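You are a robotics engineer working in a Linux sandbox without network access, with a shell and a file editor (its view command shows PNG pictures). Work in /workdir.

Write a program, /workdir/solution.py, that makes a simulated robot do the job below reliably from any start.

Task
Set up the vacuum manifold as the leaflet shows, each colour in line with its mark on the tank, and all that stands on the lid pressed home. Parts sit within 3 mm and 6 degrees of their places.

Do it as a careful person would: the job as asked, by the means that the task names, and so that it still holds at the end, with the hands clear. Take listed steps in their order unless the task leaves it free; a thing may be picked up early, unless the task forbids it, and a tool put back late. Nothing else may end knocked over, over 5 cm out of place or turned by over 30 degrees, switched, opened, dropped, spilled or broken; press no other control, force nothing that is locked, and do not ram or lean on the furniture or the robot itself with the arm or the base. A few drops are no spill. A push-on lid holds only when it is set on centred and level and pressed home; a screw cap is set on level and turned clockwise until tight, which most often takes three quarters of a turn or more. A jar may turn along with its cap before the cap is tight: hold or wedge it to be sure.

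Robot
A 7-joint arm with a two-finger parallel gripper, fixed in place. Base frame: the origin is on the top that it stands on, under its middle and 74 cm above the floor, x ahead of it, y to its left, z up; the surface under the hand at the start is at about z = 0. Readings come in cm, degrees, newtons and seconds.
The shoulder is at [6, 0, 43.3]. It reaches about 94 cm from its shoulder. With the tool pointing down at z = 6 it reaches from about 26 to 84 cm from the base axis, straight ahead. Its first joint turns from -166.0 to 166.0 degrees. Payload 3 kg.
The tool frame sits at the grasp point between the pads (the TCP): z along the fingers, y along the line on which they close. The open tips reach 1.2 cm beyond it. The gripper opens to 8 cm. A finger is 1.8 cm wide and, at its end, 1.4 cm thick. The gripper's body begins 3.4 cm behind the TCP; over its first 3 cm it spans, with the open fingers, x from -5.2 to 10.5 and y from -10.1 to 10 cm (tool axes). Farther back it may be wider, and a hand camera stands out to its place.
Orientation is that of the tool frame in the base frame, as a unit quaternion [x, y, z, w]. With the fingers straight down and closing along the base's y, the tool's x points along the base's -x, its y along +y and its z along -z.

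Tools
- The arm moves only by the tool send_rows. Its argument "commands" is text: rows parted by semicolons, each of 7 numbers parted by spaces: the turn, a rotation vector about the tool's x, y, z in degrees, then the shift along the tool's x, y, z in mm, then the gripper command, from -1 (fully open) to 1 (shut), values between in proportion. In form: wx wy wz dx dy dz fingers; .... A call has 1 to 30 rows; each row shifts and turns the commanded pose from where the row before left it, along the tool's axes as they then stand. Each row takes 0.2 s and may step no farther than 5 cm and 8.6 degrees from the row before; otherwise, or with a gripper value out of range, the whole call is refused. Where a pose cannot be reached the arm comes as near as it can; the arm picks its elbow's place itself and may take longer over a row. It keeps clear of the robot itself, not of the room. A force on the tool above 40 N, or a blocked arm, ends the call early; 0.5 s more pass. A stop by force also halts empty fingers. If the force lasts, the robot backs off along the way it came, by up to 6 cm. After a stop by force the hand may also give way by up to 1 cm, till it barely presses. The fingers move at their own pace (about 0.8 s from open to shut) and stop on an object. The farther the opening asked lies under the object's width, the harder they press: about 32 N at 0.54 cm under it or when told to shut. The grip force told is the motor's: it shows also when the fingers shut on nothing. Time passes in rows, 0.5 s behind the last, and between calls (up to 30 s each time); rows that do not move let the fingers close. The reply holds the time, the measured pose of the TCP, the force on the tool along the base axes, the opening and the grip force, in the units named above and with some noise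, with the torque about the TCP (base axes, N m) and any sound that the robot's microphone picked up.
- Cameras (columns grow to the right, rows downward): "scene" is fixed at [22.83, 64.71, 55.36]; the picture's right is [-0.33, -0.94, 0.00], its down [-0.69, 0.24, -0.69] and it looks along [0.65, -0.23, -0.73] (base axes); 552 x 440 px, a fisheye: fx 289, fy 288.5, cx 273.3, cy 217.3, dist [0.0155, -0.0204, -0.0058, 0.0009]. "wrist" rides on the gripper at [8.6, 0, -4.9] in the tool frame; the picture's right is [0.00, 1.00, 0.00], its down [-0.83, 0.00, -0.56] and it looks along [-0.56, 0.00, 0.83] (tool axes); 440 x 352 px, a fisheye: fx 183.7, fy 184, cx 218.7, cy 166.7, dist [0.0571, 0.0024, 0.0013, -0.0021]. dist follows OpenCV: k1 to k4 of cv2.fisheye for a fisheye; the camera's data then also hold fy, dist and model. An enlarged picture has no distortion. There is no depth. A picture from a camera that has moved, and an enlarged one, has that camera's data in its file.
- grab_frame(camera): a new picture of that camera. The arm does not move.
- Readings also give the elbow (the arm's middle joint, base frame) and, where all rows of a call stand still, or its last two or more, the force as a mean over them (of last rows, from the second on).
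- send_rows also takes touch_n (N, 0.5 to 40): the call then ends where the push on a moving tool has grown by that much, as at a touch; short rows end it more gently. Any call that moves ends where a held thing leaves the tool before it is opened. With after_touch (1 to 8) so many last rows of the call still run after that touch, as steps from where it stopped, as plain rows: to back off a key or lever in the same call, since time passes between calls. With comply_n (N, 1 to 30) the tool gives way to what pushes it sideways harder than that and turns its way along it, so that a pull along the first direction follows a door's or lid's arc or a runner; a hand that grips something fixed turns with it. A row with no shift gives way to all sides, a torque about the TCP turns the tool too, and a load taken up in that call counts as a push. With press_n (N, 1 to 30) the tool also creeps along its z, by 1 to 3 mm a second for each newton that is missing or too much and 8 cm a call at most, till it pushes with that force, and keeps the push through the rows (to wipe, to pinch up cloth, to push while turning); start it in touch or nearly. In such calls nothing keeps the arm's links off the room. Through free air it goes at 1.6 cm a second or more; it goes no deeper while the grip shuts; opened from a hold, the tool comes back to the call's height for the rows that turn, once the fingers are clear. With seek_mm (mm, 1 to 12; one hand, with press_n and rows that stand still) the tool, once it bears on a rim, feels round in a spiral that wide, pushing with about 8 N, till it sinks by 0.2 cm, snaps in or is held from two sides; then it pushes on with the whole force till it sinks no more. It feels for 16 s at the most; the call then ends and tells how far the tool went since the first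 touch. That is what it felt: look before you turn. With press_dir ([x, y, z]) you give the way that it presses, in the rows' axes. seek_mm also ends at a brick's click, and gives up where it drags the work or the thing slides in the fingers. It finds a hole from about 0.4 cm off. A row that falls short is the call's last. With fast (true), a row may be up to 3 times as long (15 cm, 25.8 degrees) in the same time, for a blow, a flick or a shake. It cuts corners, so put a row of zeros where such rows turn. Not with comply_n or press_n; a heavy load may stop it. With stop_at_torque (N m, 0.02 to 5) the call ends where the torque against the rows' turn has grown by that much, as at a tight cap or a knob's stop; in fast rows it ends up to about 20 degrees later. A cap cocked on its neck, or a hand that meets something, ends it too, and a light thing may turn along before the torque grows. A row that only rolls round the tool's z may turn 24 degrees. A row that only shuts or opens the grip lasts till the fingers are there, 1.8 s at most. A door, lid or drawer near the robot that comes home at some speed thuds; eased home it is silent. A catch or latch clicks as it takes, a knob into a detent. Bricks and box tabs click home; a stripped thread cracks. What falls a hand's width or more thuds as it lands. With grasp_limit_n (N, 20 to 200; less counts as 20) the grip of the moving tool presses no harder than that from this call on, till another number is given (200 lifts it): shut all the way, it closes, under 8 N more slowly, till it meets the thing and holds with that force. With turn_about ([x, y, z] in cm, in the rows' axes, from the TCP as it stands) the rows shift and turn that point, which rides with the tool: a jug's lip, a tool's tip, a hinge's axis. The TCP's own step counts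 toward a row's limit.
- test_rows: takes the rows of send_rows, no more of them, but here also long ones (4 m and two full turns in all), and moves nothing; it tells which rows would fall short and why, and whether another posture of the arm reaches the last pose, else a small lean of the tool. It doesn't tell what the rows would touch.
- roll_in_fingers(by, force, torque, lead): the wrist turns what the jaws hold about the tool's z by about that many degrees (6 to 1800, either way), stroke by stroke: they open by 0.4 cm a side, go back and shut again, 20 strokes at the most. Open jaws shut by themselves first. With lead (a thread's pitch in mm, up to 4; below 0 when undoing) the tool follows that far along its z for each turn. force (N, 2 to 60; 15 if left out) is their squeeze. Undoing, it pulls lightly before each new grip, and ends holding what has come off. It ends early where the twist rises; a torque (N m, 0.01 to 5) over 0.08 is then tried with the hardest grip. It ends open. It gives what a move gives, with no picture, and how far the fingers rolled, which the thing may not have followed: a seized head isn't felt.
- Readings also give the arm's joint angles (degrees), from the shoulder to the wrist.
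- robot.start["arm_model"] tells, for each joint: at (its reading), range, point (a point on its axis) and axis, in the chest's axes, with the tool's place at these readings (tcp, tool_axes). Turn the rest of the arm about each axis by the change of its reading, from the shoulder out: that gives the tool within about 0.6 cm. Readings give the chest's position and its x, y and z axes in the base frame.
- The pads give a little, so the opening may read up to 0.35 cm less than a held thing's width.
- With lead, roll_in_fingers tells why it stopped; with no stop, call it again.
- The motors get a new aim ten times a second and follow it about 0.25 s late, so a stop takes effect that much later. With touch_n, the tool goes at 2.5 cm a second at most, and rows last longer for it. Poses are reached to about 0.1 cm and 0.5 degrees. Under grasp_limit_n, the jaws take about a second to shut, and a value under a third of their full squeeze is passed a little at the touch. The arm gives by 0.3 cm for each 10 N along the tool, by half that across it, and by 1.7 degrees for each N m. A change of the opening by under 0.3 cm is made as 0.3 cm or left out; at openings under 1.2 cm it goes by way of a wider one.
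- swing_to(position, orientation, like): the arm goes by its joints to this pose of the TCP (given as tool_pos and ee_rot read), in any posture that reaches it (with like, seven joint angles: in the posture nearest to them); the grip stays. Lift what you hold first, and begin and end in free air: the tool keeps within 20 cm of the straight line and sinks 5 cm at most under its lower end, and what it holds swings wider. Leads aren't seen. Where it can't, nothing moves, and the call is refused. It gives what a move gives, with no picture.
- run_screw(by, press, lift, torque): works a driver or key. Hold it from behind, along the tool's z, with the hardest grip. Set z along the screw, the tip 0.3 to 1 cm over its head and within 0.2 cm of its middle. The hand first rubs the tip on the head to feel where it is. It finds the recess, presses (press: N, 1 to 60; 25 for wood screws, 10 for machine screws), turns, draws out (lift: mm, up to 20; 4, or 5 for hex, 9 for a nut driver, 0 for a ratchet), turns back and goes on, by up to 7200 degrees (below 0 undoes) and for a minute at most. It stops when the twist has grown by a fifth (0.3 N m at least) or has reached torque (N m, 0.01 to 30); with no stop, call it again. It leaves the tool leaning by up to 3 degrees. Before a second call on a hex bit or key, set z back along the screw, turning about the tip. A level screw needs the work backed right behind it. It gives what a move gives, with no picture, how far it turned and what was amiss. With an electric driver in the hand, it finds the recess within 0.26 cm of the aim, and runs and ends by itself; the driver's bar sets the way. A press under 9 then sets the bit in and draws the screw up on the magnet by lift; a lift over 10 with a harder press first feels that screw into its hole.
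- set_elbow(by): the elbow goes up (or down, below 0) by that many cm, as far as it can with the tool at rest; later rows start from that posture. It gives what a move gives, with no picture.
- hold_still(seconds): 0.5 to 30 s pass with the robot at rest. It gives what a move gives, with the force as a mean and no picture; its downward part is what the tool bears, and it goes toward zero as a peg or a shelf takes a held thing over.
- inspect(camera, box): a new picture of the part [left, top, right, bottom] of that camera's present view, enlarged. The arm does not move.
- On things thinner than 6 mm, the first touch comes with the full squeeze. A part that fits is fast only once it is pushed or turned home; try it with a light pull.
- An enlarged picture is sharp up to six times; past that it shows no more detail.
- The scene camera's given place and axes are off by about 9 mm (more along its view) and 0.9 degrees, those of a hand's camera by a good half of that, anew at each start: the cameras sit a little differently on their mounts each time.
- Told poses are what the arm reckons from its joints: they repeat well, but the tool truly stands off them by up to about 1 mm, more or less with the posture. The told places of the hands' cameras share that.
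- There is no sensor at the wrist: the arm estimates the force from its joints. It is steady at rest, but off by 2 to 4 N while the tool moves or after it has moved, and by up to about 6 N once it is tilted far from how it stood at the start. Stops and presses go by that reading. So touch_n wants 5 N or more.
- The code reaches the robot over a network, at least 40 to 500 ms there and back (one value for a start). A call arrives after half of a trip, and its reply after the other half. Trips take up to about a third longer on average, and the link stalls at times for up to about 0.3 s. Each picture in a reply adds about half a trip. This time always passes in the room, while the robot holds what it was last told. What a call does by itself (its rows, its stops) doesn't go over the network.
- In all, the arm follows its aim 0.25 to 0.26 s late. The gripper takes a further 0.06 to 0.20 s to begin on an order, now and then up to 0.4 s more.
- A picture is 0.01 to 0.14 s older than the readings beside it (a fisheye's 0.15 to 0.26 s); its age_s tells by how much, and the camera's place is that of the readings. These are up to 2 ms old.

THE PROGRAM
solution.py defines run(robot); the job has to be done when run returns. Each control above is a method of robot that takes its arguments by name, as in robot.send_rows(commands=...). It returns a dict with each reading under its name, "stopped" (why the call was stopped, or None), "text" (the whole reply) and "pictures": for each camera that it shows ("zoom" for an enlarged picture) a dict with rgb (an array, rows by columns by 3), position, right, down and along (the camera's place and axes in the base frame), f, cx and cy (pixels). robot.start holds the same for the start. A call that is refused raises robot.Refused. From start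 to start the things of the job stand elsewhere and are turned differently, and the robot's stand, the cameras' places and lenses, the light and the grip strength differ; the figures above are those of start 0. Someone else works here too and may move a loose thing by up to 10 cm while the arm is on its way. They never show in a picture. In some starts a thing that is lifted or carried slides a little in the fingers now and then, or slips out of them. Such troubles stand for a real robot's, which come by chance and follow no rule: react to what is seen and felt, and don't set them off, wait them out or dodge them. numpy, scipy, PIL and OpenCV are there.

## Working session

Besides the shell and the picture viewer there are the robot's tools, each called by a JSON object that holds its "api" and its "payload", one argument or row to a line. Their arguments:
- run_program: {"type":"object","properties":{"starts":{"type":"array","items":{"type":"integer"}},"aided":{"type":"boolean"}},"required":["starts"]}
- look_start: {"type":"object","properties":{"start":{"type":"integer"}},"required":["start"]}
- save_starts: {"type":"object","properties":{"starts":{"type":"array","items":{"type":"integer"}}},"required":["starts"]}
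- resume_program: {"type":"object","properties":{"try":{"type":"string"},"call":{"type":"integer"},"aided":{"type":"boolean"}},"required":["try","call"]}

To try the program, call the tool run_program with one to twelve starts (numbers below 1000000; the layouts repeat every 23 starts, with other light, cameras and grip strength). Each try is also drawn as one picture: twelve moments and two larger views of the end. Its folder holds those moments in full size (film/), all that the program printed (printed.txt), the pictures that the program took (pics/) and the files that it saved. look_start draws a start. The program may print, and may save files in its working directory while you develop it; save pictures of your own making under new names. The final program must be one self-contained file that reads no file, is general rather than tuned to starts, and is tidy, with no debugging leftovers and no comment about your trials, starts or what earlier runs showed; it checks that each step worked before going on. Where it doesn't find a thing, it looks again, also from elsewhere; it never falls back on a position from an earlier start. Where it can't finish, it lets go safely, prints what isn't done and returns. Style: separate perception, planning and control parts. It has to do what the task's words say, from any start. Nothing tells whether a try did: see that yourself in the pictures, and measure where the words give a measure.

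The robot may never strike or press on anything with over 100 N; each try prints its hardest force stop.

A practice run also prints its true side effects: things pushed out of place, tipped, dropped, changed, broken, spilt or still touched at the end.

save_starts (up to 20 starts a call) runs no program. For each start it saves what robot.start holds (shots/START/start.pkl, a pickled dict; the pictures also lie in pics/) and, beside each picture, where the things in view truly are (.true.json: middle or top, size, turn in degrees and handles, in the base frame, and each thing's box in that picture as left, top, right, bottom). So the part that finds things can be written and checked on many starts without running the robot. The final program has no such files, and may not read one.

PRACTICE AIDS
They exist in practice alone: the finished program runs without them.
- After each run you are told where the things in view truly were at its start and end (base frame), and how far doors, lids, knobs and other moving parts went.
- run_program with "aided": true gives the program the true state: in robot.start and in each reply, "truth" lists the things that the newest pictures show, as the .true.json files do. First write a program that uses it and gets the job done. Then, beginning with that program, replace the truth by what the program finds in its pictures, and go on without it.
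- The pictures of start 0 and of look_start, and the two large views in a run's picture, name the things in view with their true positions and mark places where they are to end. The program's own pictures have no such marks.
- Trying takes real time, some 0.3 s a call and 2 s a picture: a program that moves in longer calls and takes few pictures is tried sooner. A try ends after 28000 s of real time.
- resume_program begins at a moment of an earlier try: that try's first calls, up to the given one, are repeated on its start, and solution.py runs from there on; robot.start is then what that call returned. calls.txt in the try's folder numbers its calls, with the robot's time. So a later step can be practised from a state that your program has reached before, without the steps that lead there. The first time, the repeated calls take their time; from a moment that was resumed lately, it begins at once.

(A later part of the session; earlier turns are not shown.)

```bash
cd /workdir; sed -n 1,320p src/f_job.py
```

```text
# ======================================================================================
# Looking round: where to put the camera, and what its pictures say of the bench
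# ======================================================================================

SLIDES = np.arange(-0.14, 1.7, 0.07)  # how far a held thing may have slid down


class Lookout:
    """Finds the things on the bench and keeps their places up to date."""

    def __init__(self, pilot, eye, bench):
        self.pilot, self.arm, self.eye, self.bench = pilot, pilot.arm, eye, bench
        self.tank_from_above = None  # the tank's pose as it was measured with the hand empty
        self.looks = None  # where the camera saw the held part when its seat was last known

    def overviews(self, near):
        """Brings the camera high over a place, then elsewhere, but never far from the tank."""
        radius, azimuth = to_polar(near)[:2]
        middle = azimuth if self.bench.tank.pose is None else to_polar(self.bench.tank.pose)[1]
        middle = np.clip(middle, -70, 70)
        first = np.clip(radius, 46, 66), np.clip(azimuth - middle, -22, 22)
        for reach, turn in (first, (52, 22), (52, -22), (42, 0), (66, 0)):
            self.pilot.go_to(from_polar(reach, middle + turn, 40, 0, -20))
            yield

    def candidates(self, thing, near, base=0.0):
        """Places where a flat thing seems to stand, each with an enlarged picture of it."""
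        family = self.bench.family(thing.root())
        for _ in self.overviews(near):
            picture, hiding = self.eye.wide(), self.bench.blocks(family)
            for pose, fit in self.eye.search(picture, thing.outline, thing.level, hiding,
                                             np.r_[picture.told[:2, 3], base], 50, 6):
                taken = [other.pose for other in self.bench.things
                         if other.holder is None and other.pose is not None and other not in family]
                if fit.support < 0.3 or any(np.linalg.norm((pose - other)[:2, 3]) < 7
                                            for other in taken):
                    continue
                closer = self.eye.zoom(thing.corners(pose))
                pose, fit = self.eye.fit([closer], thing.outline, pose, hiding + thing.blocks(pose),
                                         [2, 2, 0.3, 0.02, 0.02, 5], 0.6)
                if fit.support > 0.55 and (thing.kind is None or abs(pose[2, 3] - base) < 0.6):
                    yield pose, closer
        raise Stuck(f"the {thing.name} is nowhere to be seen")

    def survey(self):
        """Finds all the things afresh."""
        bench = self.bench
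        bench.forget()
        self.arm.follow(way_round_mast(self.arm.aim, self.arm.elbow)
                        or [at_height(self.arm.aim, 40)])
        for pose, _ in self.candidates(bench.tank, self.arm.aim):
            bench.tank.put(at_height(pose, 0))
            if self.study_tank():
                break
        self.tank_from_above = bench.tank.pose
        for thing in (bench.lid, bench.carrier):
            thing.put(at_height(next(self.candidates(thing, bench.tank.pose))[0], 0))
        plans = dict(TRAY_PLANS)
        for pose, closer in self.candidates(make_tray(), bench.tank.pose):
            self.read_tray(at_height(pose, 0), closer, plans)
            if not plans:
                break
        bench.note_border()

    def study_tank(self):
        """Calibrates the camera on the tank's rim and reads which way round its marks run."""
        tank, pictures = self.bench.tank, []
        azimuth = to_polar(tank.pose)[1]
        lengthwise = azimuth + wrapped(2 * (yaw_of(tank.pose) - azimuth)) / 2
        for turn, back in ((0, 0), (-70, 5), (70, 5)):
            hand = hand_pose([*tank.pose[:2, 3], HIGHWAY], lengthwise + turn) @ shift(x=back)
            if reachable(hand):
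                self.pilot.go_to(hand)
                pictures.append(self.eye.zoom(tank.corners()))
        if not self.eye.calibrate(pictures, tank):
            return False
        patch = np.array([[x, -4.0, MARK_HEIGHT + z] for x in (-0.6, 0, 0.6) for z in (-0.2, 0.2)])
        for pose, picture in itertools.product((tank.pose, tank.pose @ shift(yaw=180)), pictures):
            camera = self.eye.camera(picture)
            if (invert(pose) @ camera)[1, 3] < -8 and all(
                    colour_shares(picture, camera, apply(pose @ shift(x), patch))[colour] > 0.4
                    for colour, x in STATIONS.items()):
                tank.put(pose)
                return True
        return False

    def read_colours(self, picture, kind, poses):
        """The colours of four parts that stand at the poses, and how plainly they show."""
        camera, shares = self.eye.camera(picture), []
        for pose in poses:
            x, y, _ = apply(invert(pose), camera[:3, 3])
            x, y = np.array([x, y]) * kind.width / 2 / np.hypot(x, y)
            band = [[x, y, z] for z in np.linspace(*COLOURED_BANDS[kind], 8)]
            shares.append(colour_shares(picture, camera, apply(pose, band)))
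        totals = sorted((sum(share[colour] for share, colour in zip(shares, order)), order)
                        for order in itertools.permutations(HUES))
        return totals[-1][1], totals[-1][0] - totals[-2][0]

    def read_tray(self, pose, picture, plans):
        """Tells by its parts which tray this is and which way round, and notes them."""
        for name, turned in itertools.product(plans, (pose, pose @ shift(yaw=180))):
            tray, parts, plainness = make_tray(), [], []
            tray.name = name
            tray.put(turned)
            for kind, seats in plans[name].items():
                colours = [None] * len(seats)
                if kind in COLOURED_BANDS:
                    colours, plain = self.read_colours(picture, kind, [turned @ s for s in seats])
                    plainness.append(plain)
                for seat, colour in zip(seats, colours):
                    parts.append(make_part(kind, colour))
                    parts[-1].holder, parts[-1].seat = tray, seat
            if min(plainness) < 0.5:
                continue
            self.bench.things += [tray, *parts]
            turned, fit = self.eye.fit([picture], self.bench.outline(tray), turned,
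                                       self.bench.blocks(), [0.3, 0.3, 0.08, 0.01, 0.01, 1], 0.2)
            if fit.support > 0.55:
                tray.put(turned)
                del plans[name]
                return
            del self.bench.things[-1 - len(parts):]

    def look_from_sides(self, points, heading):
        """Two slanting pictures of some points, from the right and the left of a heading."""
        pictures = []
        for side in (-90, 90):
            self.pilot.go_to(overhead(points.mean(0), heading + side, 10))
            pictures.append(self.eye.zoom(points))
        return pictures

    def find(self, thing, seats):
        """Finds a lost thing again: first in such of the seats as are near, then anywhere."""
        last = thing.holder, thing.seat
        for holder, seat in seats:
            if holder is None or np.linalg.norm((holder.pose @ seat - thing.pose)[:2, 3]) > 12:
                continue
            region = Block(holder.pose @ seat @ shift(z=3), [6 if thing.small else 12, 6, 3])
            pictures = self.look_from_sides(region.corners(), yaw_of(self.bench.tank.pose))
            if thing.small:
                self.locate(holder.landmark(), pictures, 0.8)
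            thing.holder, thing.seat, thing.toppled = holder, seat, False
            if self.stands_right(thing, pictures):
                return
            thing.holder, thing.seat = last
        if thing.small:
            self.find_fallen(thing)
        else:
            self.find_moved(thing)

    def find_moved(self, thing):
        """Searches the table for something large, along with all that it bears."""
        bench, root = self.bench, thing.root()
        root.put(at_height(shift(*root.pose[:3, 3], yaw_of(root.pose)), 0))
        mark = bench.lid if bench.lid.holder is root else root
        before = mark.pose
        pose, _ = next(self.candidates(mark, before, before[2, 3]))
        if mark.kind is None and abs(wrapped(yaw_of(pose) - yaw_of(before))) > 90:
            pose = pose @ shift(yaw=180)
        mark.seen_at(at_height(pose, before[2, 3]))

    def find_fallen(self, part):
        """Searches the table and the trays round the place where a small part was lost."""
        near, others = part.pose, self.bench.blocks([part])
        for _ in self.overviews(near):
            guesses = []
            for offset in ((0, 0), *itertools.product((-13, 13), repeat=2)):
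                centre = near[:2, 3] + offset
                picture = self.eye.zoom_at([*centre, 0], 11)
                for posture, top in itertools.product(postures(part), (0, TRAY_TOP)):
                    guesses += self.eye.search(picture, *posture, others, np.r_[centre, top], 11, 3)
            tried = []
            for pose, fit in sorted(guesses, key=lambda guess: -guess[1].score):
                place = pose[:2, 3]
                if fit.score < 18 or any(np.linalg.norm(place - old) < 1 for old in tried):
                    continue
                tried.append(place)
                if len(tried) <= 4 and self.confirm(part, pose):
                    return
        raise Stuck(f"the {part.name} has fallen and is nowhere to be seen")

    def confirm(self, part, frame):
        """Looks from two sides at where a part seems to be; notes how it rests, if it is there."""
        size = part.kind.height / 2
        region = Block(raised(frame, size), [size, 1.5, size + 1])
        pose = self.eye.fit_fallen(self.look_from_sides(region.corners(), yaw_of(frame)),
                                   part, frame)
        if pose is not None:
            part.put(pose)
            part.toppled = bool(tilt_of(pose) > 25)
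            lowest = part.resting_frame()[2, 3]
            for top in (0, TRAY_TOP):
                if abs(lowest - top) < 0.45:
                    part.put(raised(pose, top - lowest))
        return pose is not None

    def locate(self, thing, pictures, reach):
        """Notes where a large thing stands now; tells how far from where it was thought to be."""
        root = thing.root()
        root.put(at_height(root.pose, 0))
        spread = [1, 1, 0.08 if len(pictures) == 1 else 0.02, 0.01, 0.01, 3]
        pose, fit = self.eye.fit(pictures, self.bench.outline(thing), thing.pose,
                                 self.bench.blocks(), spread, reach)
        if fit.support < 0.42 or fit.count < 30:
            if len(pictures) == 1:
                raise Lost(thing)
            return self.locate(thing, pictures[1:], 2 * reach)
        moved = np.abs(thing.corners(pose) - thing.corners()).max()
        thing.seen_at(pose)
        return moved

    def see_held(self, thing, seat, slides=SLIDES, tilts=(0,)):
        """Where a picture shows a held thing in the tool frame; it may have slid off its seat."""
        hand, outline, others = self.arm.pose, close_outline(thing), self.bench.blocks()
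        turns = range(-30, 31) if thing.kind is LID else [0]
        poses = [hand @ nudge([0, 0, 0, 0, tilt, 0]) @ seat @ shift(0, 0, -by, turn)
                 for by, tilt, turn in itertools.product(slides, tilts, turns)]
        corners = thing.corners(hand @ seat)
        picture = self.eye.zoom(np.r_[corners, corners - [0, 0, SLIDES[-1]]])
        picture.riders = self.eye.hand_blocks()
        pose = self.eye.sweep(picture, outline.rims(), poses, others + picture.riders, 0.055)
        tilt, reach = (3, 0.2) if thing.small else (1, 0.35)
        fitted, fit = self.eye.fit([picture], outline, pose, others + thing.blocks(pose),
                                   [0.05, 0.04, 0.2, 0.3, tilt, 1], reach, hand)
        return invert(hand) @ (fitted if fit.support > 0.33 else pose)

    def note_grip(self, part):
        self.looks = self.see_held(part, part.seat, [0])

    def locate_held(self, thing, in_doubt=False):
        """Notes how a thing has slid and tilted between the fingers.

        A small part is placed more exactly by its grip than by a picture of it, so only the
        change in its looks counts, and only if it has plainly slid or is in doubt.
        """
        if not thing.small:
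            thing.seat = self.see_held(thing, thing.seat)
            return
        looks = self.see_held(thing, self.looks, tilts=range(-10, 11, 2) if in_doubt else [0])
        change = step_between(np.eye(4), looks @ invert(self.looks)) * [1, 0, 1, 0, 1, 0]
        if in_doubt or change[2] > 0.13:
            thing.seat, self.looks = nudge(change) @ thing.seat, looks

    def beside_tank(self, hand):
        """A pose on the highway, and two under it from which the load hides little of the tank."""
        tank, options = self.bench.tank, []
        rim = apply(tank.pose, tank.outline.rows[:, 0])
        for x, y, turn, z in itertools.product((0, -8, 8), (-16, -20, -24), range(-60, 61, 20),
                                               (HIGHWAY, 22)):
            aside = tank.pose @ shift(x, y, 0, turn) @ invert(tank.pose)
            views = [at_height(aside @ hand, height) for height in (HIGHWAY, z, z - 4)]
            if all(map(reachable, views)):
                shown = min(self.eye.would_show(view, rim) for view in views[1:])
                options.append((shown + 0.01 * (y + z - abs(x)) - 0.004 * abs(turn), views))
        if not options:
            raise Stuck("the camera cannot be brought beside the tank")
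        return max(options, key=lambda option: option[0])[1]

    def prefer_view_from_above(self):
        """Goes back to the better measure of the tank if it has not moved since."""
        tank = self.bench.tank
        if np.abs(tank.corners(self.tank_from_above) - tank.corners()).max() < 0.35:
            tank.put(self.tank_from_above)

    def stands_right(self, thing, pictures):
        """Whether the pictures show a thing on its seat, all the way down and level."""
        rise, lean = (0.15, 1.2) if thing.kind is LID else (0.5, 5.0)
        pose, fit = self.eye.fit(pictures, thing.outline, thing.pose, self.bench.blocks(),
                                 [0.25, 0.25, 0.3, 1.5, 1.5, 2], 0.5)
        off = step_between(thing.pose, pose)
        return (fit.support > 0.42 and fit.count > 24 * len(pictures) and np.hypot(*off[:2]) < 0.6
                and off[2] < rise and np.hypot(*off[3:5]) < lean)

    def is_seated(self, thing):
        """Looks at a thing that has just been set down, and from two sides if in doubt."""
        return self.stands_right(thing, [self.eye.zoom(thing.corners())]) or self.stands_right(
            thing, self.look_from_sides(thing.corners(), yaw_of(self.bench.tank.pose)))

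    def read_turn(self, thing):
        """Notes from above which way the lever or the needle of a part on the lid points."""
        lid, pointer = self.bench.lid, POINTERS[thing.kind]
        self.pilot.go_to(overhead(thing.pose[:3, 3] - 2.5 * lid.pose[:3, 1],
                                  heading_of(self.arm.aim)))
        self.locate(lid, [self.eye.zoom_at(thing.pose[:3, 3], 6)], 0.7)
        picture = self.eye.zoom(thing.corners())
        around = Outline().join(self.bench.outline(lid), invert(thing.seat))
        pose, _ = self.eye.fit([picture], around, thing.pose, self.bench.blocks(),
                               [0.2, 0.2, 0.05, 0.01, 0.01, 0.01], 0.15)
        body = thing.blocks(pose)[:1]
        turned = [pose @ shift(yaw=turn) for turn in range(0, 360, 2)]
        pose = self.eye.sweep(picture, pointer, turned, body, 0.04)
        pose, fit = self.eye.fit([picture], pointer, pose, body,
                                 [0.04, 0.04, 0.03, 0.01, 0.01, 3], 0.06)
        if fit.support < 0.4:
            raise Lost(thing)
        thing.seat = thing.seat @ shift(yaw=yaw_of(invert(thing.pose) @ pose))


# ======================================================================================
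# The job
# ======================================================================================

ATTEMPTS = 8
Step = namedtuple("Step", "thing holder seat")


def leaflet_steps(bench):
    """What goes where, in the leaflet's order."""
    tank, carrier, lid = bench.tank, bench.carrier, bench.lid
    steps = [Step(carrier, tank, shift(z=TANK_FLOOR))]
    steps += [Step(*bench.parts(VIAL, colour), carrier, shift(x, 0, CARRIER_FLOOR))
              for colour, x in STATIONS.items()]
    steps.append(Step(lid, tank, shift(z=TANK_RIM - LID.entry)))
    steps.append(Step(*bench.parts(GAUGE), lid, shift(z=SOCKET_TOP - GAUGE.entry)))
    steps += [Step(stopper, lid, shift(x, 0, PORT_TOP - STOPPER.entry))
              for stopper, x in zip(bench.parts(STOPPER), END_PORTS)]
    steps += [Step(*bench.parts(TAP, colour), lid, shift(x, 0, PORT_TOP - TAP.entry))
              for colour, x in STATIONS.items()]
    steps += [Step(*bench.parts(CARTRIDGE, colour), *bench.parts(TAP, colour),
                   shift(z=TAP.height - CARTRIDGE.entry)) for colour in STATIONS]
```

```bash
cd /workdir; sed -n 320,620p src/f_job.py
```

```text
                   shift(z=TAP.height - CARTRIDGE.entry)) for colour in STATIONS]
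    return steps


class Job:
    """Takes each thing, puts it in its place and checks that it sits as it should."""

    def __init__(self, robot):
        self.arm, self.bench = Arm(robot), Bench()
        self.eye, self.planner = Eye(robot, self.arm, self.bench), Planner(self.bench)
        self.pilot = Pilot(self.arm, self.planner)
        self.lookout = Lookout(self.pilot, self.eye, self.bench)
        self.origin, self.way_back = (None, None), []
        self.snaps_due = 0
        self.missed = False

    def choose_grasp(self, thing, target):
        """A grasp that brings a thing to the target; if there is none, the thing is moved."""
        for _ in range(4):
            if grasp := self.planner.grasp(thing, target):
                return grasp
            if thing.kind is CARRIER:
                self.haul(thing)
            elif thing.toppled:
                self.lay_out(thing, target)
            else:
                break
        raise Stuck(f"there is no free way to the {thing.name}")

    def take(self, thing, grasp):
        """Grips a thing and lifts it."""
        arm, kind, planned = self.arm, thing.kind, thing.pose
        high = sum(pose[2, 3] > grasp.way_in[-1][2, 3] + 5.5 for pose in grasp.way_in)
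        arm.set_fingers(grasp.opening)
        self.pilot.go_to(*grasp.way_in[:high])
        picture, landmark = self.eye.zoom_at(planned[:3, 3] + [0, 0, 2], 6), thing.landmark()
        if landmark and self.lookout.locate(landmark, [picture], 0.6) > 1.0:
            raise Trouble(f"the {thing.name} has been moved")
        moved = thing.pose @ invert(planned)
        if not (arm.follow([moved @ pose for pose in grasp.way_in[high - 1:]], 0.5, touch=8)
                and arm.grip(kind.width, grasp.opening - OPENING_TO_TAKE)):
            arm.open_to(grasp.opening)
            if thing.toppled:
                self.planner.barred.append(grasp.way_in[-1])
            raise Lost(thing)
        self.origin = thing.holder, thing.seat
        thing.put(thing.pose, arm)
        thing.seat[1, 3] = 0.0
        if thing.small and not thing.toppled:
            self.lookout.note_grip(thing)
        self.way_back = [moved @ pose for pose in grasp.way_out[::-1]] + [arm.pose]
        arm.follow(self.way_back[-2::-1], stride=3.0, ease_in=True)

    def put_back(self, thing):
        """Takes the held thing back the way it came, and lets go of it there."""
        self.pilot.go_to(self.way_back[0])
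        self.arm.follow(self.way_back, stride=0.3, touch=8)
        thing.holder, thing.seat = self.origin
        self.arm.open_to(self.arm.opening + OPENING_TO_TAKE)

    def lay_out(self, part, target):
        """Moves a part that lies awkwardly to an open place, and looks how it lies there."""
        arm, (grasp, end) = self.arm, self.planner.relay(part, target)
        self.take(part, grasp)
        self.pilot.go_to(at_height(end, HIGHWAY), raised(end, 2))
        arm.follow([end], stride=0.3, touch=7, rest=2)
        part.put(part.pose)
        arm.open_to(arm.opening + OPENING_TO_LEAVE)
        arm.follow([raised(arm.aim, 7)], stride=1.5, ease_in=True)
        self.lookout.find_fallen(part)

    def haul(self, carrier):
        """Draws a carrier that stands too far off nearer, by its near end."""
        arm, (start, end) = self.arm, self.planner.haul(carrier)
        arm.set_fingers(8.0)
        self.pilot.go_to(at_height(start, HIGHWAY), raised(start, 6))
        if self.lookout.locate(carrier, [self.eye.zoom(carrier.corners())], 0.6) > 0.6:
            raise Trouble("the carrier has been moved")
        try:
            if not arm.follow([start], 0.5, touch=8) or not arm.grip(CARRIER_WIDTH):
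                raise Trouble("the fingers did not get hold of the carrier's end")
            arm.follow([raised(start, 0.2), raised(end, 0.2), end], 0.5, touch=12)
            carrier.put(at_height(arm.pose @ invert(start) @ carrier.pose, 0))
        finally:
            arm.open_to(8.0)

    def bring_to_tank(self, thing, seat):
        """Looks at the tank past the held thing, then brings that over its seat in the tank."""
        tank, lookout = self.bench.tank, self.lookout
        before = tank.pose
        high, first, second = lookout.beside_tank(before @ seat @ invert(thing.seat))
        self.pilot.go_to(high, first)
        pictures = [self.eye.zoom(tank.corners())]
        lookout.locate(tank, pictures, 0.8)
        lookout.locate_held(thing)
        self.arm.follow([tank.pose @ invert(before) @ second], rest=3)
        lookout.locate(tank, pictures + [self.eye.zoom(tank.corners())], 0.25)
        if not self.missed:
            lookout.prefer_view_from_above()
        home = tank.pose @ seat @ invert(thing.seat)
        self.arm.follow([at_height(home, 21), raised(home, thing.kind.entry + 1.8)], rest=3)
        lookout.locate_held(thing)

    def bring_to_seat(self, part, holder, seat):
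        """Brings the held part over its seat, looking at both from above and from close by."""
        def home():
            return holder.pose @ seat @ invert(part.seat)

        landmark, before = holder.landmark(), holder.pose
        region = Block(raised(before @ seat, part.kind.entry), [7, 7, 1])
        view = max(views_for(home()),
                   key=lambda view: reachable(view) * self.eye.would_show(view, region.skin(2.0)))
        self.pilot.go_to(view)
        pictures = [self.eye.zoom(region.corners())]
        self.lookout.locate(landmark, pictures, 0.8)
        if not part.toppled:
            self.lookout.locate_held(part, self.missed)
        self.arm.follow([holder.pose @ invert(before) @ view, at_height(home(), HIGHWAY),
                         raised(home(), part.kind.entry + 1.2)], rest=3)
        self.lookout.locate(landmark, pictures + [self.eye.zoom(region.corners())], 0.25)
        if not part.toppled:
            self.lookout.locate_held(part)

    def lower(self, thing, home):
        """Lowers the held thing gently into its seat, if need be by feel; True if it went in."""
        arm, kind = self.arm, thing.kind
        along_pads = shift(yaw=heading_of(home))[:3, 0]
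        for probe in PROBES if thing.small else PROBES[:1]:
            above = shift(*probe * along_pads) @ raised(home, kind.entry + 0.4)
            arm.follow([above], stride=1.0, rest=1)
            arm.aim = above
            arm.follow([at_height(above, home[2, 3] - max(0.4, 0.05 * kind.push))],
                       stride=0.2 if kind.entry < 2 else 0.5, touch=kind.push)
            if kind.slack < (arm.pose - home)[2, 3] < kind.entry - 0.25:
                arm.press(kind.push + 3, 5)
            short = (arm.pose - home)[2, 3]
            passed_by = kind.snaps and short < -0.3
            if short < kind.slack + 0.1 and not passed_by:
                return True
            arm.follow([above], stride=1.0)
        return False

    def let_go(self, kind):
        self.arm.open_to(kind.width + OPENING_TO_LEAVE)
        self.arm.follow([raised(self.arm.aim, 7)], ease_in=True, rest=2)

    def put(self, thing, holder, seat):
        """Sets the held thing into a seat and lets go. A round push fit is pressed home."""
        seat = invert(holder.pose) @ self.planner.place(thing, holder.pose @ seat)
        if thing.small:
            self.bring_to_seat(thing, holder, seat)
        else:
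            self.bring_to_tank(thing, seat)
        home = holder.pose @ seat @ invert(thing.seat)
        is_in = self.lower(thing, home)
        if is_in and thing.kind.snaps and thing.kind not in POINTERS and holder.kind:
            is_in = self.arm.press_home(self.snaps_due)
        if not is_in:
            self.arm.follow([at_height(self.arm.aim, home[2, 3] + thing.kind.entry + 1.5)], 1.0)
            self.missed = True
            raise Trouble(f"the {thing.name} did not go in")
        thing.holder, thing.seat, thing.toppled = holder, seat, False
        self.let_go(thing.kind)

    def hover(self, thing, height, opening, turn=0.0):
        """Brings the upright hand over a part on the lid; tells its pose at that height."""
        in_thing = self.planner.upright(thing, height, opening, turn)
        self.arm.set_fingers(opening)
        self.pilot.go_to(at_height(thing.pose @ in_thing, HIGHWAY))
        self.lookout.locate(self.bench.lid, [self.eye.zoom_at(thing.pose[:3, 3], 7)], 0.8)
        hand = thing.pose @ in_thing
        self.arm.follow([at_height(hand, HIGHWAY), raised(hand, 2.5)], rest=1)
        return hand

    def press_on(self, thing):
        """Presses a part home with the tips of the shut fingers."""
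        hand = self.hover(thing, thing.kind.height + FINGER_TIP, 0.0)
        if self.arm.follow([raised(hand, -0.6)], stride=0.3, touch=7):
            raise Lost(thing)
        self.arm.press_home(self.snaps_due)
        self.arm.follow([raised(self.arm.aim, 5)], ease_in=True)

    def twist(self, thing, angle):
        """Turns a seated part about its axis, stroke by stroke."""
        arm, kind, strokes = self.arm, thing.kind, int(np.ceil(abs(angle) / 36))
        opening = kind.width + OPENING_TO_LEAVE
        hand = self.hover(thing, kind.grip, opening, angle / strokes)
        for _ in range(strokes):
            if not arm.follow([hand], stride=0.5, touch=8):
                raise Trouble(f"the hand touched something on its way to the {thing.name}")
            try:
                if not arm.grip(kind.width):
                    raise Trouble(f"the fingers did not get hold of the {thing.name}")
                arm.follow([arm.aim @ shift(yaw=-angle / strokes)], rest=2)
            finally:
                arm.open_to(opening)
        thing.seat = thing.seat @ shift(yaw=angle)
        arm.follow([raised(arm.aim, 5)], ease_in=True)

    def settle(self, thing, seat):
        """Sees to it that a seated part points the right way, and that all parts are fast."""
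        for twists_left in (3, 2, 1, 0) if thing.kind in POINTERS else ():
            self.lookout.read_turn(thing)
            angle = wrapped(yaw_of(seat) - yaw_of(thing.seat))
            if abs(angle) < (3 if twists_left else 6):
                break
            if not twists_left:
                raise Stuck(f"the {thing.name} does not turn to its place")
            self.twist(thing, angle)
        topmost = [part for part in self.bench.family(self.bench.lid)[1:]
                   if self.bench.family(part) == [part]]
        for part in sorted(topmost, key=lambda part: part is not thing):
            if self.arm.snaps < self.snaps_due:
                self.press_on(part)
        if self.arm.snaps < self.snaps_due:
            raise Stuck(f"the {thing.name} has not snapped home")

    def move(self, thing, holder, seat):
        if thing.holder is not self.arm:
            self.take(thing, self.choose_grasp(thing, holder.pose @ seat))
        self.put(thing, holder, seat)

    def carry_out(self, thing, holder, seat):
        """Does one step of the leaflet, and goes on from where it stands after each trouble.

        A part that has toppled is first stood up in its tray, if the hand has room for that.
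        """
        self.snaps_due = max(self.snaps_due, self.arm.snaps) + thing.kind.snaps
        self.arm.knocks, self.missed = 0, False
        home, sits_wrong, by_tray = (thing.holder, thing.seat), False, False
        seats, lost = [(holder, seat), home], []
        for _ in range(ATTEMPTS):
            try:
                if thing.holder is self.arm and not thing.small and (lost or self.missed):
                    self.put_back(thing)
                while lost:
                    self.lookout.find(lost[-1], seats * (lost[-1] is thing))
                    if lost.pop() is thing and thing.holder is home[0]:
                        seats = seats[:1]
                if thing.toppled and thing.holder is None:
                    by_tray = bool(self.planner.spots(thing, home[0].pose @ home[1]))
                if thing.toppled and by_tray:
                    self.move(thing, *home)
                if sits_wrong or thing.holder is not holder:
                    sits_wrong = False
                    self.move(thing, holder, seat)
                sits_wrong = not thing.kind.snaps and not self.lookout.is_seated(thing)
                if sits_wrong:
                    raise Trouble(f"the {thing.name} does not sit right")
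                return self.settle(thing, seat)
            except Trouble as trouble:
                print(f"Trying again, because {trouble}.")
                if isinstance(trouble, Dropped) and thing.holder is self.arm:
                    thing.put(thing.pose)
                    lost.append(thing)
                elif isinstance(trouble, Lost):
                    lost.append(trouble.thing)
        raise Stuck(f"the {thing.name} could not be put in its place")

    def survey(self):
        for _ in range(3):
            try:
                return self.lookout.survey()
            except Trouble as trouble:
                print(f"Looking again, because {trouble}.")
        raise Stuck("the bench could not be surveyed")

    def withdraw(self):
        """Gives up whatever the hand still holds, and takes the hand clear of the work."""
        for thing in self.bench.held():
            self.put_back(thing)
        self.pilot.go_to(at_height(self.arm.aim, 34))

    def run(self):
        """Does the job as far as it can be done, and says what is left."""
        problems, left = (Stuck, Trouble, self.arm.robot.Refused), None
        try:
            self.survey()
            left = leaflet_steps(self.bench)
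            while left:
                self.carry_out(*left[0])
                left.pop(0)
            print("The manifold is set up.")
        except problems as problem:
            names = "all parts" if left is None else ", ".join(step.thing.name for step in left)
            print(f"Stopped, because {problem}. Not in place: {names}.")
        try:
            self.withdraw()
        except problems as problem:
            print(f"The hand is not clear of the work, because {problem}.")


def run(robot):
    Job(robot).run()
```

```bash
cd /workdir; cat src/c_percept.py
```

```text
# ======================================================================================
# Perception
# ======================================================================================

class Picture:
    """One picture of the hand camera, with the camera's told pose and its lens.

    The riders are the blocks of the hand, and of what it held, when it was taken.
    """

    def __init__(self, data, riders=()):
        self.data, self.riders = data, list(riders)
        self.image = cv2.GaussianBlur(data["rgb"].astype(np.float32), (0, 0), 0.8)
        self.told = shift(*data["position"])
        axes = np.array([data["right"], data["down"], data["along"]]).T
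        self.told[:3, :3] = Rotation.from_matrix(axes).as_matrix()

    def project(self, points):
        """The pixels of points given in the camera's frame."""
        lens = self.data
        if "dist" in lens:
            radius = np.hypot(points[:, 0], points[:, 1]) + 1e-9
            angle = np.minimum(np.arctan2(radius, points[:, 2]), 1.5)
            scale = angle * np.polyval([*lens["dist"][::-1], 1], angle ** 2) / radius
        else:
            scale = 1 / np.maximum(points[:, 2], 1e-3)
        focal = [lens["f"], lens.get("fy", lens["f"])]
        return points[:, :2] * scale[:, None] * focal + [lens["cx"], lens["cy"]]

    def shows(self, pixels, border=4):
        rows, columns = self.image.shape[:2]
        inside = ((pixels > border) & (pixels < [columns - border - 1, rows - border - 1])).all(1)
        if "dist" in self.data:
            off_centre = np.linalg.norm(pixels - [self.data["cx"], self.data["cy"]], axis=1)
            inside &= off_centre < 1.15 * self.data["f"]
        return inside

    def sample(self, pixels):
        """The colours at an array of pixels that has two leading axes."""
        return cv2.remap(self.image, pixels.astype(np.float32), None, cv2.INTER_LINEAR,
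                         borderMode=cv2.BORDER_REPLICATE)


def unhidden(points, eye, blocks):
    free = np.ones(len(points), bool)
    for block in blocks:
        if not block.clear:
            free &= ~block.hides(points, eye)
    return free


# strength: the contrast of each edge, in units of the least that counts as an edge.
Edges = namedtuple("Edges", "points pixels normals strength")


def edge_directions(project, points, tangents, outward):
    """The directions along edges and out across them, as a projection shows them."""
    along, out = (project(points + 0.02 * way) - project(points) for way in (tangents, outward))
    along /= np.linalg.norm(along, axis=1, keepdims=True) + 1e-12
    normals = along[:, ::-1] * [1, -1]
    return along, normals * np.sign((normals * out).sum(1, keepdims=True))


def find_edges(picture, outline, blocks, in_camera, reach):
    """Looks for each visible sample's edge within so many pixels of where it should be."""
    eye = invert(in_camera)[:3, 3]
    samples = outline.seen_from(eye)
    pixels = picture.project(apply(in_camera, samples.points))
    visible = picture.shows(pixels) & unhidden(samples.points, eye, blocks)
    if not visible.any():
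        return Edges(np.zeros((0, 3)), np.zeros((0, 2)), np.zeros((0, 2)), np.zeros(0))
    points, tangents, outward, tones = (column[visible] for column in samples)
    pixels = pixels[visible]
    along, normals = edge_directions(lambda moved: picture.project(apply(in_camera, moved)),
                                     points, tangents, outward)
    offsets = np.arange(-reach - 1.5, reach + 1.6, 0.5)
    across = pixels[:, None] + offsets[:, None] * normals[:, None]
    colours = sum(picture.sample(across + k * along[:, None]) for k in (-1.5, 0, 1.5)) / 3
    change = colours[:, :-2] - colours[:, 2:]
    fall = np.where(tones.any(1, keepdims=True), (change * tones[:, None]).sum(2),
                    0.6 * np.linalg.norm(change, axis=2))
    before, middle, after = fall[:, :-2], fall[:, 1:-1], fall[:, 2:]
    peaks = np.where((middle >= before) & (middle > after), middle, 0)
    best = (peaks * np.exp(-0.5 * (offsets[2:-2] / reach) ** 2)).argmax(1)
    pick = np.arange(len(points)), best
    curve = np.minimum(before[pick] - 2 * middle[pick] + after[pick], -1e-6)
    offset = offsets[2:-2][best] + np.clip(0.25 * (before[pick] - after[pick]) / curve, -.25, .25)
    floor = 1.0 + 0.012 * colours.mean((1, 2))
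    return Edges(points, pixels + offset[:, None] * normals, normals, peaks[pick] / floor)


Sight = namedtuple("Sight", "picture outline blocks in_camera")


class Fit(namedtuple("Fit", "values support count")):
    @property
    def score(self):
        return self.support * self.count


def fit_edges(sights, spread, reaches):
    """Finds the values for which the outlines lie on the pictures' edges.

    Each sight's in_camera(values) is its thing's pose in the camera's frame; spread says
    how far from zero each value may be. The support is the share of the visible edges that
    agree, counted apart for the thing's x and y, whichever is the less.
    """
    spread = np.r_[spread, 0.5]
    values = np.zeros(len(spread))

    def misses(values, edges):
        return np.concatenate([
            ((sight.picture.project(apply(sight.in_camera(values), seen.points)) - seen.pixels)
             * seen.normals).sum(1) for sight, seen in zip(sights, edges)]) + values[-1]

    for reach in reaches:
        edges = [find_edges(*sight[:3], sight.in_camera(values), reach) for sight in sights]
        found = np.concatenate([seen.strength > 1 for seen in edges])
        if found.sum() < 8:
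            return Fit(values[:-1], 0.0, 0)
        miss = misses(values, edges)
        slopes = np.array([misses(values + 1e-3 * unit, edges) - miss
                           for unit in np.eye(len(values))]).T / 1e-3
        step = np.zeros(len(values))
        for scale in np.geomspace(reach, max(0.5, reach / 6), 10):
            weights = found / (1 + ((miss + slopes @ step) / scale) ** 2) / (2 * scale) ** 2
            normal = slopes.T @ (weights[:, None] * slopes) + np.diag(spread ** -2.0)
            step = -np.linalg.solve(normal, slopes.T @ (weights * miss) + values / spread ** 2)
        values = values + step
    tolerance = np.concatenate([np.full(len(seen.points), 0.9 + sight.picture.data["f"] / 700)
                                for sight, seen in zip(sights, edges)])
    agree = found & (np.abs(miss + slopes @ step) < tolerance)
    pull = slopes[:, :2] ** 2 * np.concatenate([
        (apply(sight.in_camera(values), seen.points) ** 2).sum(1, keepdims=True)
        / sight.picture.data["f"] ** 2 for sight, seen in zip(sights, edges)])
    support = (pull[agree].sum(0) / (pull.sum(0) + 0.04 * pull.sum() + 1e-9)).min()
    return Fit(values[:-1], support, int(agree.sum()))


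def edge_maps(picture, camera, grid, tones):
    """For each tone and each of 16 directions, how plainly it falls off on a level grid."""
    in_camera = apply(invert(camera), grid.reshape(-1, 3))
    pixels = picture.project(in_camera)
    shown = (picture.shows(pixels) & (in_camera[:, 2] > 0)).reshape(grid.shape[:2])
    plane = picture.sample(pixels.reshape(*grid.shape[:2], 2))
    floor = 0.2 * cv2.blur(plane.mean(2), (3, 3)) + 6
    cross, maps = cv2.getStructuringElement(cv2.MORPH_CROSS, (3, 3)), {}
    for tone in tones:
        channel = plane @ np.float32(tone if any(tone) else TONES["light"])
        dx, dy = (cv2.Sobel(channel, -1, *order, scale=-0.25) for order in ((1, 0), (0, 1)))
        gain = shown / (np.hypot(dx, dy) + floor)
        falls = [(dx * np.cos(way) + dy * np.sin(way)) * gain for way in np.arange(16) * np.pi / 8]
        maps[tone] = [cv2.dilate(np.float32(fall if any(tone) else abs(fall)), cross)
                      for fall in falls]
    return maps


def search_plane(picture, camera, outline, centre, level, radius, count):
    """The likeliest upright poses of an outline round a centre, best first.

    The picture is laid flat at the level over the centre at which most of the edges lie.
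    """
    def flat(points):
        rays = apply(shift(yaw=yaw), points) - eye
        return eye[:2] + rays[:, :2] * (level - eye[2]) / rays[:, 2:]

    eye, large = camera[:3, 3] - centre, np.abs(outline.rows[:, 0]).max() > 8
    cell, margin, turn = (0.4, 33, 3) if large else (0.16, 40, 8)
    size = 2 * int(radius / cell) + 1
    line = (np.arange(size + 2 * margin) - size // 2 - margin) * cell
    grid = np.stack(np.meshgrid(line, line, [level]), -1)[:, :, 0] + centre
    maps = edge_maps(picture, camera, grid, set(map(tuple, outline.rows[:, 3])))
    best, best_yaw = np.full((size, size), -1, "f"), np.zeros((size, size))
    for yaw in range(0, 360, turn):
        samples = outline.seen_from(apply(shift(yaw=-yaw), eye))
        cells = np.rint(flat(samples.points) / cell).astype(int) + margin
        x, y = edge_directions(flat, *samples[:3])[1].T
        score = np.zeros((size, size), "f")
        for (x, y), way, tone in zip(cells, np.rint(np.arctan2(y, x) * 8 / np.pi), samples.tones):
            score += maps[tuple(tone)][int(way)][y:y + size, x:x + size]
        best_yaw[score > best] = yaw
        np.maximum(best, score, out=best)
    poses = []
    for _ in range(count):
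        row, column = np.unravel_index(best.argmax(), best.shape)
        poses.append(shift(*grid[row + margin, column + margin, :2], centre[2],
                           best_yaw[row, column]))
        cv2.circle(best, (int(column), int(row)), 6, -1, -1)
    return poses


def colour_shares(picture, camera, points):
    """For each of the kit's colours, the share of the points that show it."""
    pixels = picture.project(apply(invert(camera), points))
    hue, saturation, value = cv2.cvtColor(picture.sample(pixels[None]), cv2.COLOR_RGB2HSV)[0].T
    vivid = picture.shows(pixels) & (saturation > 0.5) & (value > 20)
    return {colour: np.mean(vivid & (np.abs(wrapped(hue - middle)) < width))
            for (colour, middle), width in zip(HUES.items(), (20, 16, 45, 35))}


class Eye:
    """The hand camera: takes pictures and fits the models to them."""

    def __init__(self, robot, arm, bench):
        self.robot, self.arm, self.bench = robot, arm, bench
        self.lens = Picture(robot.start["pictures"]["wrist"])
        self.in_hand = invert(arm.pose) @ self.lens.told
        self.mount = np.eye(4)

    def camera(self, picture):
        return picture.told @ self.mount

    def hand_blocks(self):
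        return [block.placed(self.arm.pose)
                for block in HAND_BODY[:1] + finger_blocks(self.arm.opening)]

    def _riders(self):
        return self.hand_blocks() + [block for held in self.bench.held() for block in held.blocks()]

    def _picture(self, reply, name):
        self.arm.listen(reply)
        return Picture(reply["pictures"][name], self._riders())

    def _aim_at(self, hand, points):
        """The pixels of points with the hand at a pose, and the nearest that can be enlarged."""
        pixels = self.lens.project(apply(invert(hand @ self.in_hand @ self.mount), points))
        centre = np.array([self.lens.data["cx"], self.lens.data["cy"]])
        return pixels, np.clip(pixels, centre - [180, 152], centre + [180, 125])

    def would_show(self, hand, points):
        """The share of the points that a picture would show past the hand and its load."""
        pixels, inside = self._aim_at(hand, points)
        blocks = [block.placed(hand @ invert(self.arm.pose)) for block in self._riders()]
        return np.mean((pixels == inside).all(1)
                       & unhidden(points, (hand @ self.in_hand)[:3, 3], blocks))

    def wide(self):
        return self._picture(self.robot.grab_frame(camera="wrist"), "wrist")

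    def zoom(self, points):
        """An enlarged picture that takes in the points, as far as the lens allows."""
        pixels = self._aim_at(self.arm.pose, points)[1]
        box = [int(side) for side in (*(pixels.min(0) - 8), *(pixels.max(0) + 9))]
        return self._picture(self.robot.inspect(camera="wrist", box=box), "zoom")

    def zoom_at(self, point, radius):
        return self.zoom(Block(shift(*point), [radius, radius, 1.0]).corners())

    def fit(self, pictures, outline, pose, blocks, spread, reach, pivot=None):
        """The pose near the given one that suits the pictures, and how well it does.

        The spread is given along and about the axes of the pivot, the reach in cm.
        """
        def sight(picture):
            to_camera = invert(self.camera(picture)) @ pivot
            hiding = [block.placed(invert(pose)) for block in blocks + picture.riders]
            return Sight(picture, outline, hiding, lambda values: to_camera @ nudge(values) @ rest)

        pivot = pose if pivot is None else pivot
        rest = invert(pivot) @ pose
        distance = np.linalg.norm((self.camera(pictures[-1]) - pivot)[:3, 3])
        first = max(3.0, reach * pictures[-1].data["f"] / distance)
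        reaches = [first, *np.geomspace(first, 2.5, 2 + int(np.log2(first / 2.5) * 1.5)), 2.5]
        fit = fit_edges([sight(picture) for picture in pictures], spread, reaches)
        return pivot @ nudge(fit.values) @ rest, fit

    def sweep(self, picture, outline, poses, blocks, reach):
        """Of many poses, the one at which the most edges show within a reach, given in cm."""
        def score(pose):
            hiding = [block.placed(invert(pose)) for block in blocks]
            edges = find_edges(picture, outline, hiding, invert(camera) @ pose, pixels)
            return (edges.strength / (edges.strength + 10)).sum() / (len(edges.points) + 8)

        camera = self.camera(picture)
        distance = np.linalg.norm(camera[:3, 3] - apply(poses[0], outline.rows[:, 0].mean(0)))
        pixels = max(1.5, round(reach * picture.data["f"] / distance))
        return max(poses, key=score)

    def search(self, picture, outline, level, blocks, centre, radius, count):
        """Poses of a thing that stands anywhere round a centre, at its height, best first."""
        poses = search_plane(picture, self.camera(picture), outline, centre, level, radius, count)
        return sorted((self.fit([picture], outline, pose, blocks, [2, 2, 0.3, 0.02, 0.02, 5], 0.6)
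                       for pose in poses), key=lambda result: -result[1].support)

    def fit_fallen(self, pictures, part, frame):
        """The pose of a part that stands, leans or lies about an upright frame, or None."""
        others, results = self.bench.blocks([part]), []
        axis = [[0, 0, z] for z in np.linspace(0.8, part.kind.height - 0.3, 4)]
        for top, turn, tilt in itertools.product((0, TRAY_TOP), (0, 180), RESTING_TILTS):
            pose = at_height(frame, top) @ shift(yaw=turn) @ at_rest(part.kind, tilt)
            for _ in range(2):
                pose, fit = self.fit(pictures, fallen_outline(part, tilt_of(pose)), pose,
                                     others + part.blocks(pose)[:1], [1, 1, 1, 10, 10, 0.01], 0.7,
                                     pose @ shift(z=part.kind.height / 2))
            if fit.support > 0.43 and fit.count > 40 and clearance(apply(pose, axis), others) > 0:
                results.append((fit.score, pose))
        return max(results, key=lambda result: result[0], default=(0, None))[1]

    def calibrate(self, pictures, tank):
        """Works out how the camera sits on its mount from pictures of the tank's rim."""
        def sight(picture):
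            blocks = self.bench.blocks([tank]) + picture.riders
            return Sight(picture, tank.outline, [block.placed(invert(pose)) for block in blocks],
                         lambda values: invert(picture.told @ mount @ nudge(values[3:9]))
                         @ pose @ shift(values[0], values[1], 0, values[2]))

        pose, mount = at_height(tank.pose, 0), self.mount
        fit = fit_edges([sight(picture) for picture in pictures],
                        [1, 1, 2, .6, .6, .6, .8, .8, .8], [16, 16, 12, 8, 6, 4, 3, 2.5, 2.5])
        if fit.support < 0.7:
            return False
        self.mount = mount @ nudge(fit.values[3:9])
        tank.put(pose @ shift(fit.values[0], fit.values[1], 0, fit.values[2]))
        return True
```

```bash
cd /workdir; cat dev/show.sh; dev/show.sh 037_start2 343 367 200; grep -v "slid\|not right\|slipped out\|TRUE seated\|heard: thud" runs/037_start6/events.txt | cut -c1-200
```

```text
#!/bin/bash
f=/workdir/runs/$1/log.txt; [ -f $f ] || f=/workdir/runs/$1/printed.txt
awk -v a=$2 -v b=$3 '{n=$1; gsub(/\[/,"",n); if ($0 ~ /^\[/) cur=n+0; if (cur>=a && cur<=b) print}' $f | sed "s/'stops so far: [0-9]*, the hardest at [0-9]* N',* *//; s/; the commanded pose.*'\]/]/" | grep -v "send_rows \[\]" | cut -c1-${4:-175}
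[345 803] EVENT   PUT toppled blue cartridge into cartridge tray lean 40
[349 812]    fit locate cartridge tray sup 0.86 n 268 [-0.03 -0.06  0.06  0.   -0.   -0.07]
[351 815]    fit locate cartridge tray sup 0.74 n 567 [ 0.03  0.02  0.01  0.   -0.   -0.02]
[351 815]    lower cartridge home [41.25 -2.75  7.34]
[353 819]       ~  ['stopped in row 10: TOUCH'] [41.3, -2.68, 7.34] F [-1.5, -2.5, 0.9] op 1.73
[353 819]    LOWERED cartridge True [0.05 0.07 0.  ] [-1.5, -2.5, 0.9]
[355 822] GRASP blue cartridge [ 34.95  -5.28   6.51 -78.77  -0.01] ways 11 11
[357 833] SWING [-92.5, -65.9, 95.4, 132.1, 34.1, 79.0, 107.5] [4.0, 8.6, 1.6, 133.5, -24.2, 73.3, -202.6] [0.02 0.03 0.  ] None
[358 838]       ~  ['out of reach, approached as far as the arm can: row 7 (row 7: joint 7 at its end (1 is at the shoulder); short by 0.1 cm and 8.0 degrees)'] [45.8, -3.26, 26.88] F [-0.7, -0.2, -1.
[358 838] EVENT out of reach, approached as far as the arm can: row 7 (row 7: joint 7  [-86.0, 66.0, 96.7, 147.5, -86.1, 100.8, -208.6]
[359 840] PRINT Trying again, because the arm fell short of its aim.
[359 840] GRASP blue cartridge [ 34.95  -5.28   6.51 -78.77  -0.01] ways 11 11
[360 842]       ~  ['out of reach, approached as far as the arm can: row 1 (row 1: joint 7 at its end (1 is at the shoulder); short by 3.6 cm and 0.0 degrees)'] [45.84, -7.96, 19.53] F [-3.2, -1.4, -0
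[360 842] EVENT out of reach, approached as far as the arm can: row 1 (row 1: joint 7  [-84.5, 44.2, 79.3, 147.8, -88.2, 73.6, -209.2]
[360 842] PRINT Trying again, because the arm fell short of its aim.
[360 842] GRASP blue cartridge [ 34.95  -5.28   6.51 -78.77  -0.01] ways 11 11
[361 844]       ~  ['out of reach, approached as far as the arm can: row 1 (row 1: joint 7 at its end (1 is at the shoulder); short by 2.6 cm and 1.0 degrees)'] [45.74, -7.7, 20.63] F [-2.3, -1.6, 0.2
[361 844] EVENT out of reach, approached as far as the arm can: row 1 (row 1: joint 7  [-87.7, 52.4, 83.9, 148.5, -91.1, 82.2, -208.6]
[361 844] PRINT Trying again, because the arm fell short of its aim.
[361 844] GRASP blue cartridge [ 34.95  -5.28   6.51 -78.77  -0.01] ways 11 11
[362 847]       ~  ['out of reach, approached as far as the arm can: row 1 (row 1: joint 7 at its end (1 is at the shoulder); short by 2.9 cm and 0.0 degrees)'] [45.74, -7.76, 20.88] F [-0.1, -1.2, -0
[362 847] EVENT out of reach, approached as far as the arm can: row 1 (row 1: joint 7  [-87.3, 47.3, 83.5, 148.5, -88.6, 77.9, -208.9]
[362 847] PRINT Trying again, because the arm fell short of its aim.
[362 847] GRASP blue cartridge [ 34.95  -5.28   6.51 -78.77  -0.01] ways 11 11
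[363 849]       ~  ['out of reach, approached as far as the arm can: row 1 (row 1: joint 7 at its end (1 is at the shoulder); short by 2.6 cm and 0.0 degrees)'] [45.81, -7.79, 21.34] F [-0.6, -0.1, -0
[363 849] EVENT out of reach, approached as far as the arm can: row 1 (row 1: joint 7  [-87.7, 47.0, 84.4, 148.5, -88.0, 78.1, -208.6]
[363 849] PRINT Trying again, because the arm fell short of its aim.
[363 849] GRASP blue cartridge [ 34.95  -5.28   6.51 -78.77  -0.01] ways 11 11
[364 851]       ~  ['out of reach, approached as far as the arm can: row 1 (row 1: joint 7 at its end (1 is at the shoulder); short by 0.9 cm and 2.0 degrees)'] [45.8, -8.01, 23.25] F [-1.8, -1.0, -0.
[364 851] EVENT out of reach, approached as far as the arm can: row 1 (row 1: joint 7  [-91.2, 59.0, 89.8, 148.5, -90.4, 90.2, -208.9]
[364 851] PRINT Trying again, because the arm fell short of its aim.
[364 851] GRASP blue cartridge [ 34.95  -5.28   6.51 -78.77  -0.01] ways 11 11
[365 853]       ~  ['out of reach, approached as far as the arm can: row 1 (row 1: joint 7 at its end (1 is at the shoulder); short by 2.5 cm and 1.0 degrees)'] [45.96, -8.15, 24.55] F [-2.8, -2.1, 0.
[365 853] EVENT out of reach, approached as far as the arm can: row 1 (row 1: joint 7  [-92.2, 64.7, 92.5, 148.4, -91.6, 96.2, -208.9]
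[365 853] PRINT Trying again, because the arm fell short of its aim.
[365 853] EVENT GAVE UP blue cartridge the blue cartridge could not be put in its place [([40.7, -3.2, 4.3], 0, 66.0)]
[366 854]       ~  ['out of reach, approached as far as the arm can: row 1 (row 1: joint 7 at its end (1 is at the shoulder); short by 1.3 cm and 1.0 degrees)'] [45.91, -8.25, 25.68] F [-2.1, -1.4, -0
[366 854] EVENT out of reach, approached as far as the arm can: row 1 (row 1: joint 7  [-93.4, 57.9, 94.0, 148.2, -86.9, 91.2, -208.9]
[366 854] EVENT withdraw the arm fell short of its aim
70 SLIP red tap at [75.88  1.72 18.75]
92   FOUND red tap [76.88  7.4   1.27] went [2.86 5.72] tilt 111 calls 15 err (array([-0.28, -0.2 , -0.27]), 111)
100   PUT toppled red tap into lid lean 90
117 twist red tap -178.4
154 RECOVERED red tap
165 SLIP yellow tap at [64.66 -7.36 21.24]
187   FOUND yellow tap [56.22  7.13  0.64] went [-6.51 16.35] tilt 90 calls 13 err (array([0.38, 0.37, 0.06]), 90)
192   PUT toppled yellow tap into vial tray lean 70
206 sought tap True [-0.07 -0.21 -0.04]
220    TRUE held yellow tap [-0.22 -0.53  0.13] yaw -156.9 tilt 1/0.2
223    TRUE held yellow tap [-0.21 -0.55  0.11] yaw -156.9 tilt 1/0.2
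232 twist yellow tap 157.3
267 RECOVERED yellow tap
309 SLIP green cartridge at [34.96  0.67 16.8 ]
330   FOUND green cartridge [37.08  2.24  2.62] went [1.42 2.16] tilt 89 calls 14 err (array([ 0.02, -0.04, -0.02]), 89)
338   PUT toppled green cartridge into cartridge tray lean 40
371 RECOVERED green cartridge
```

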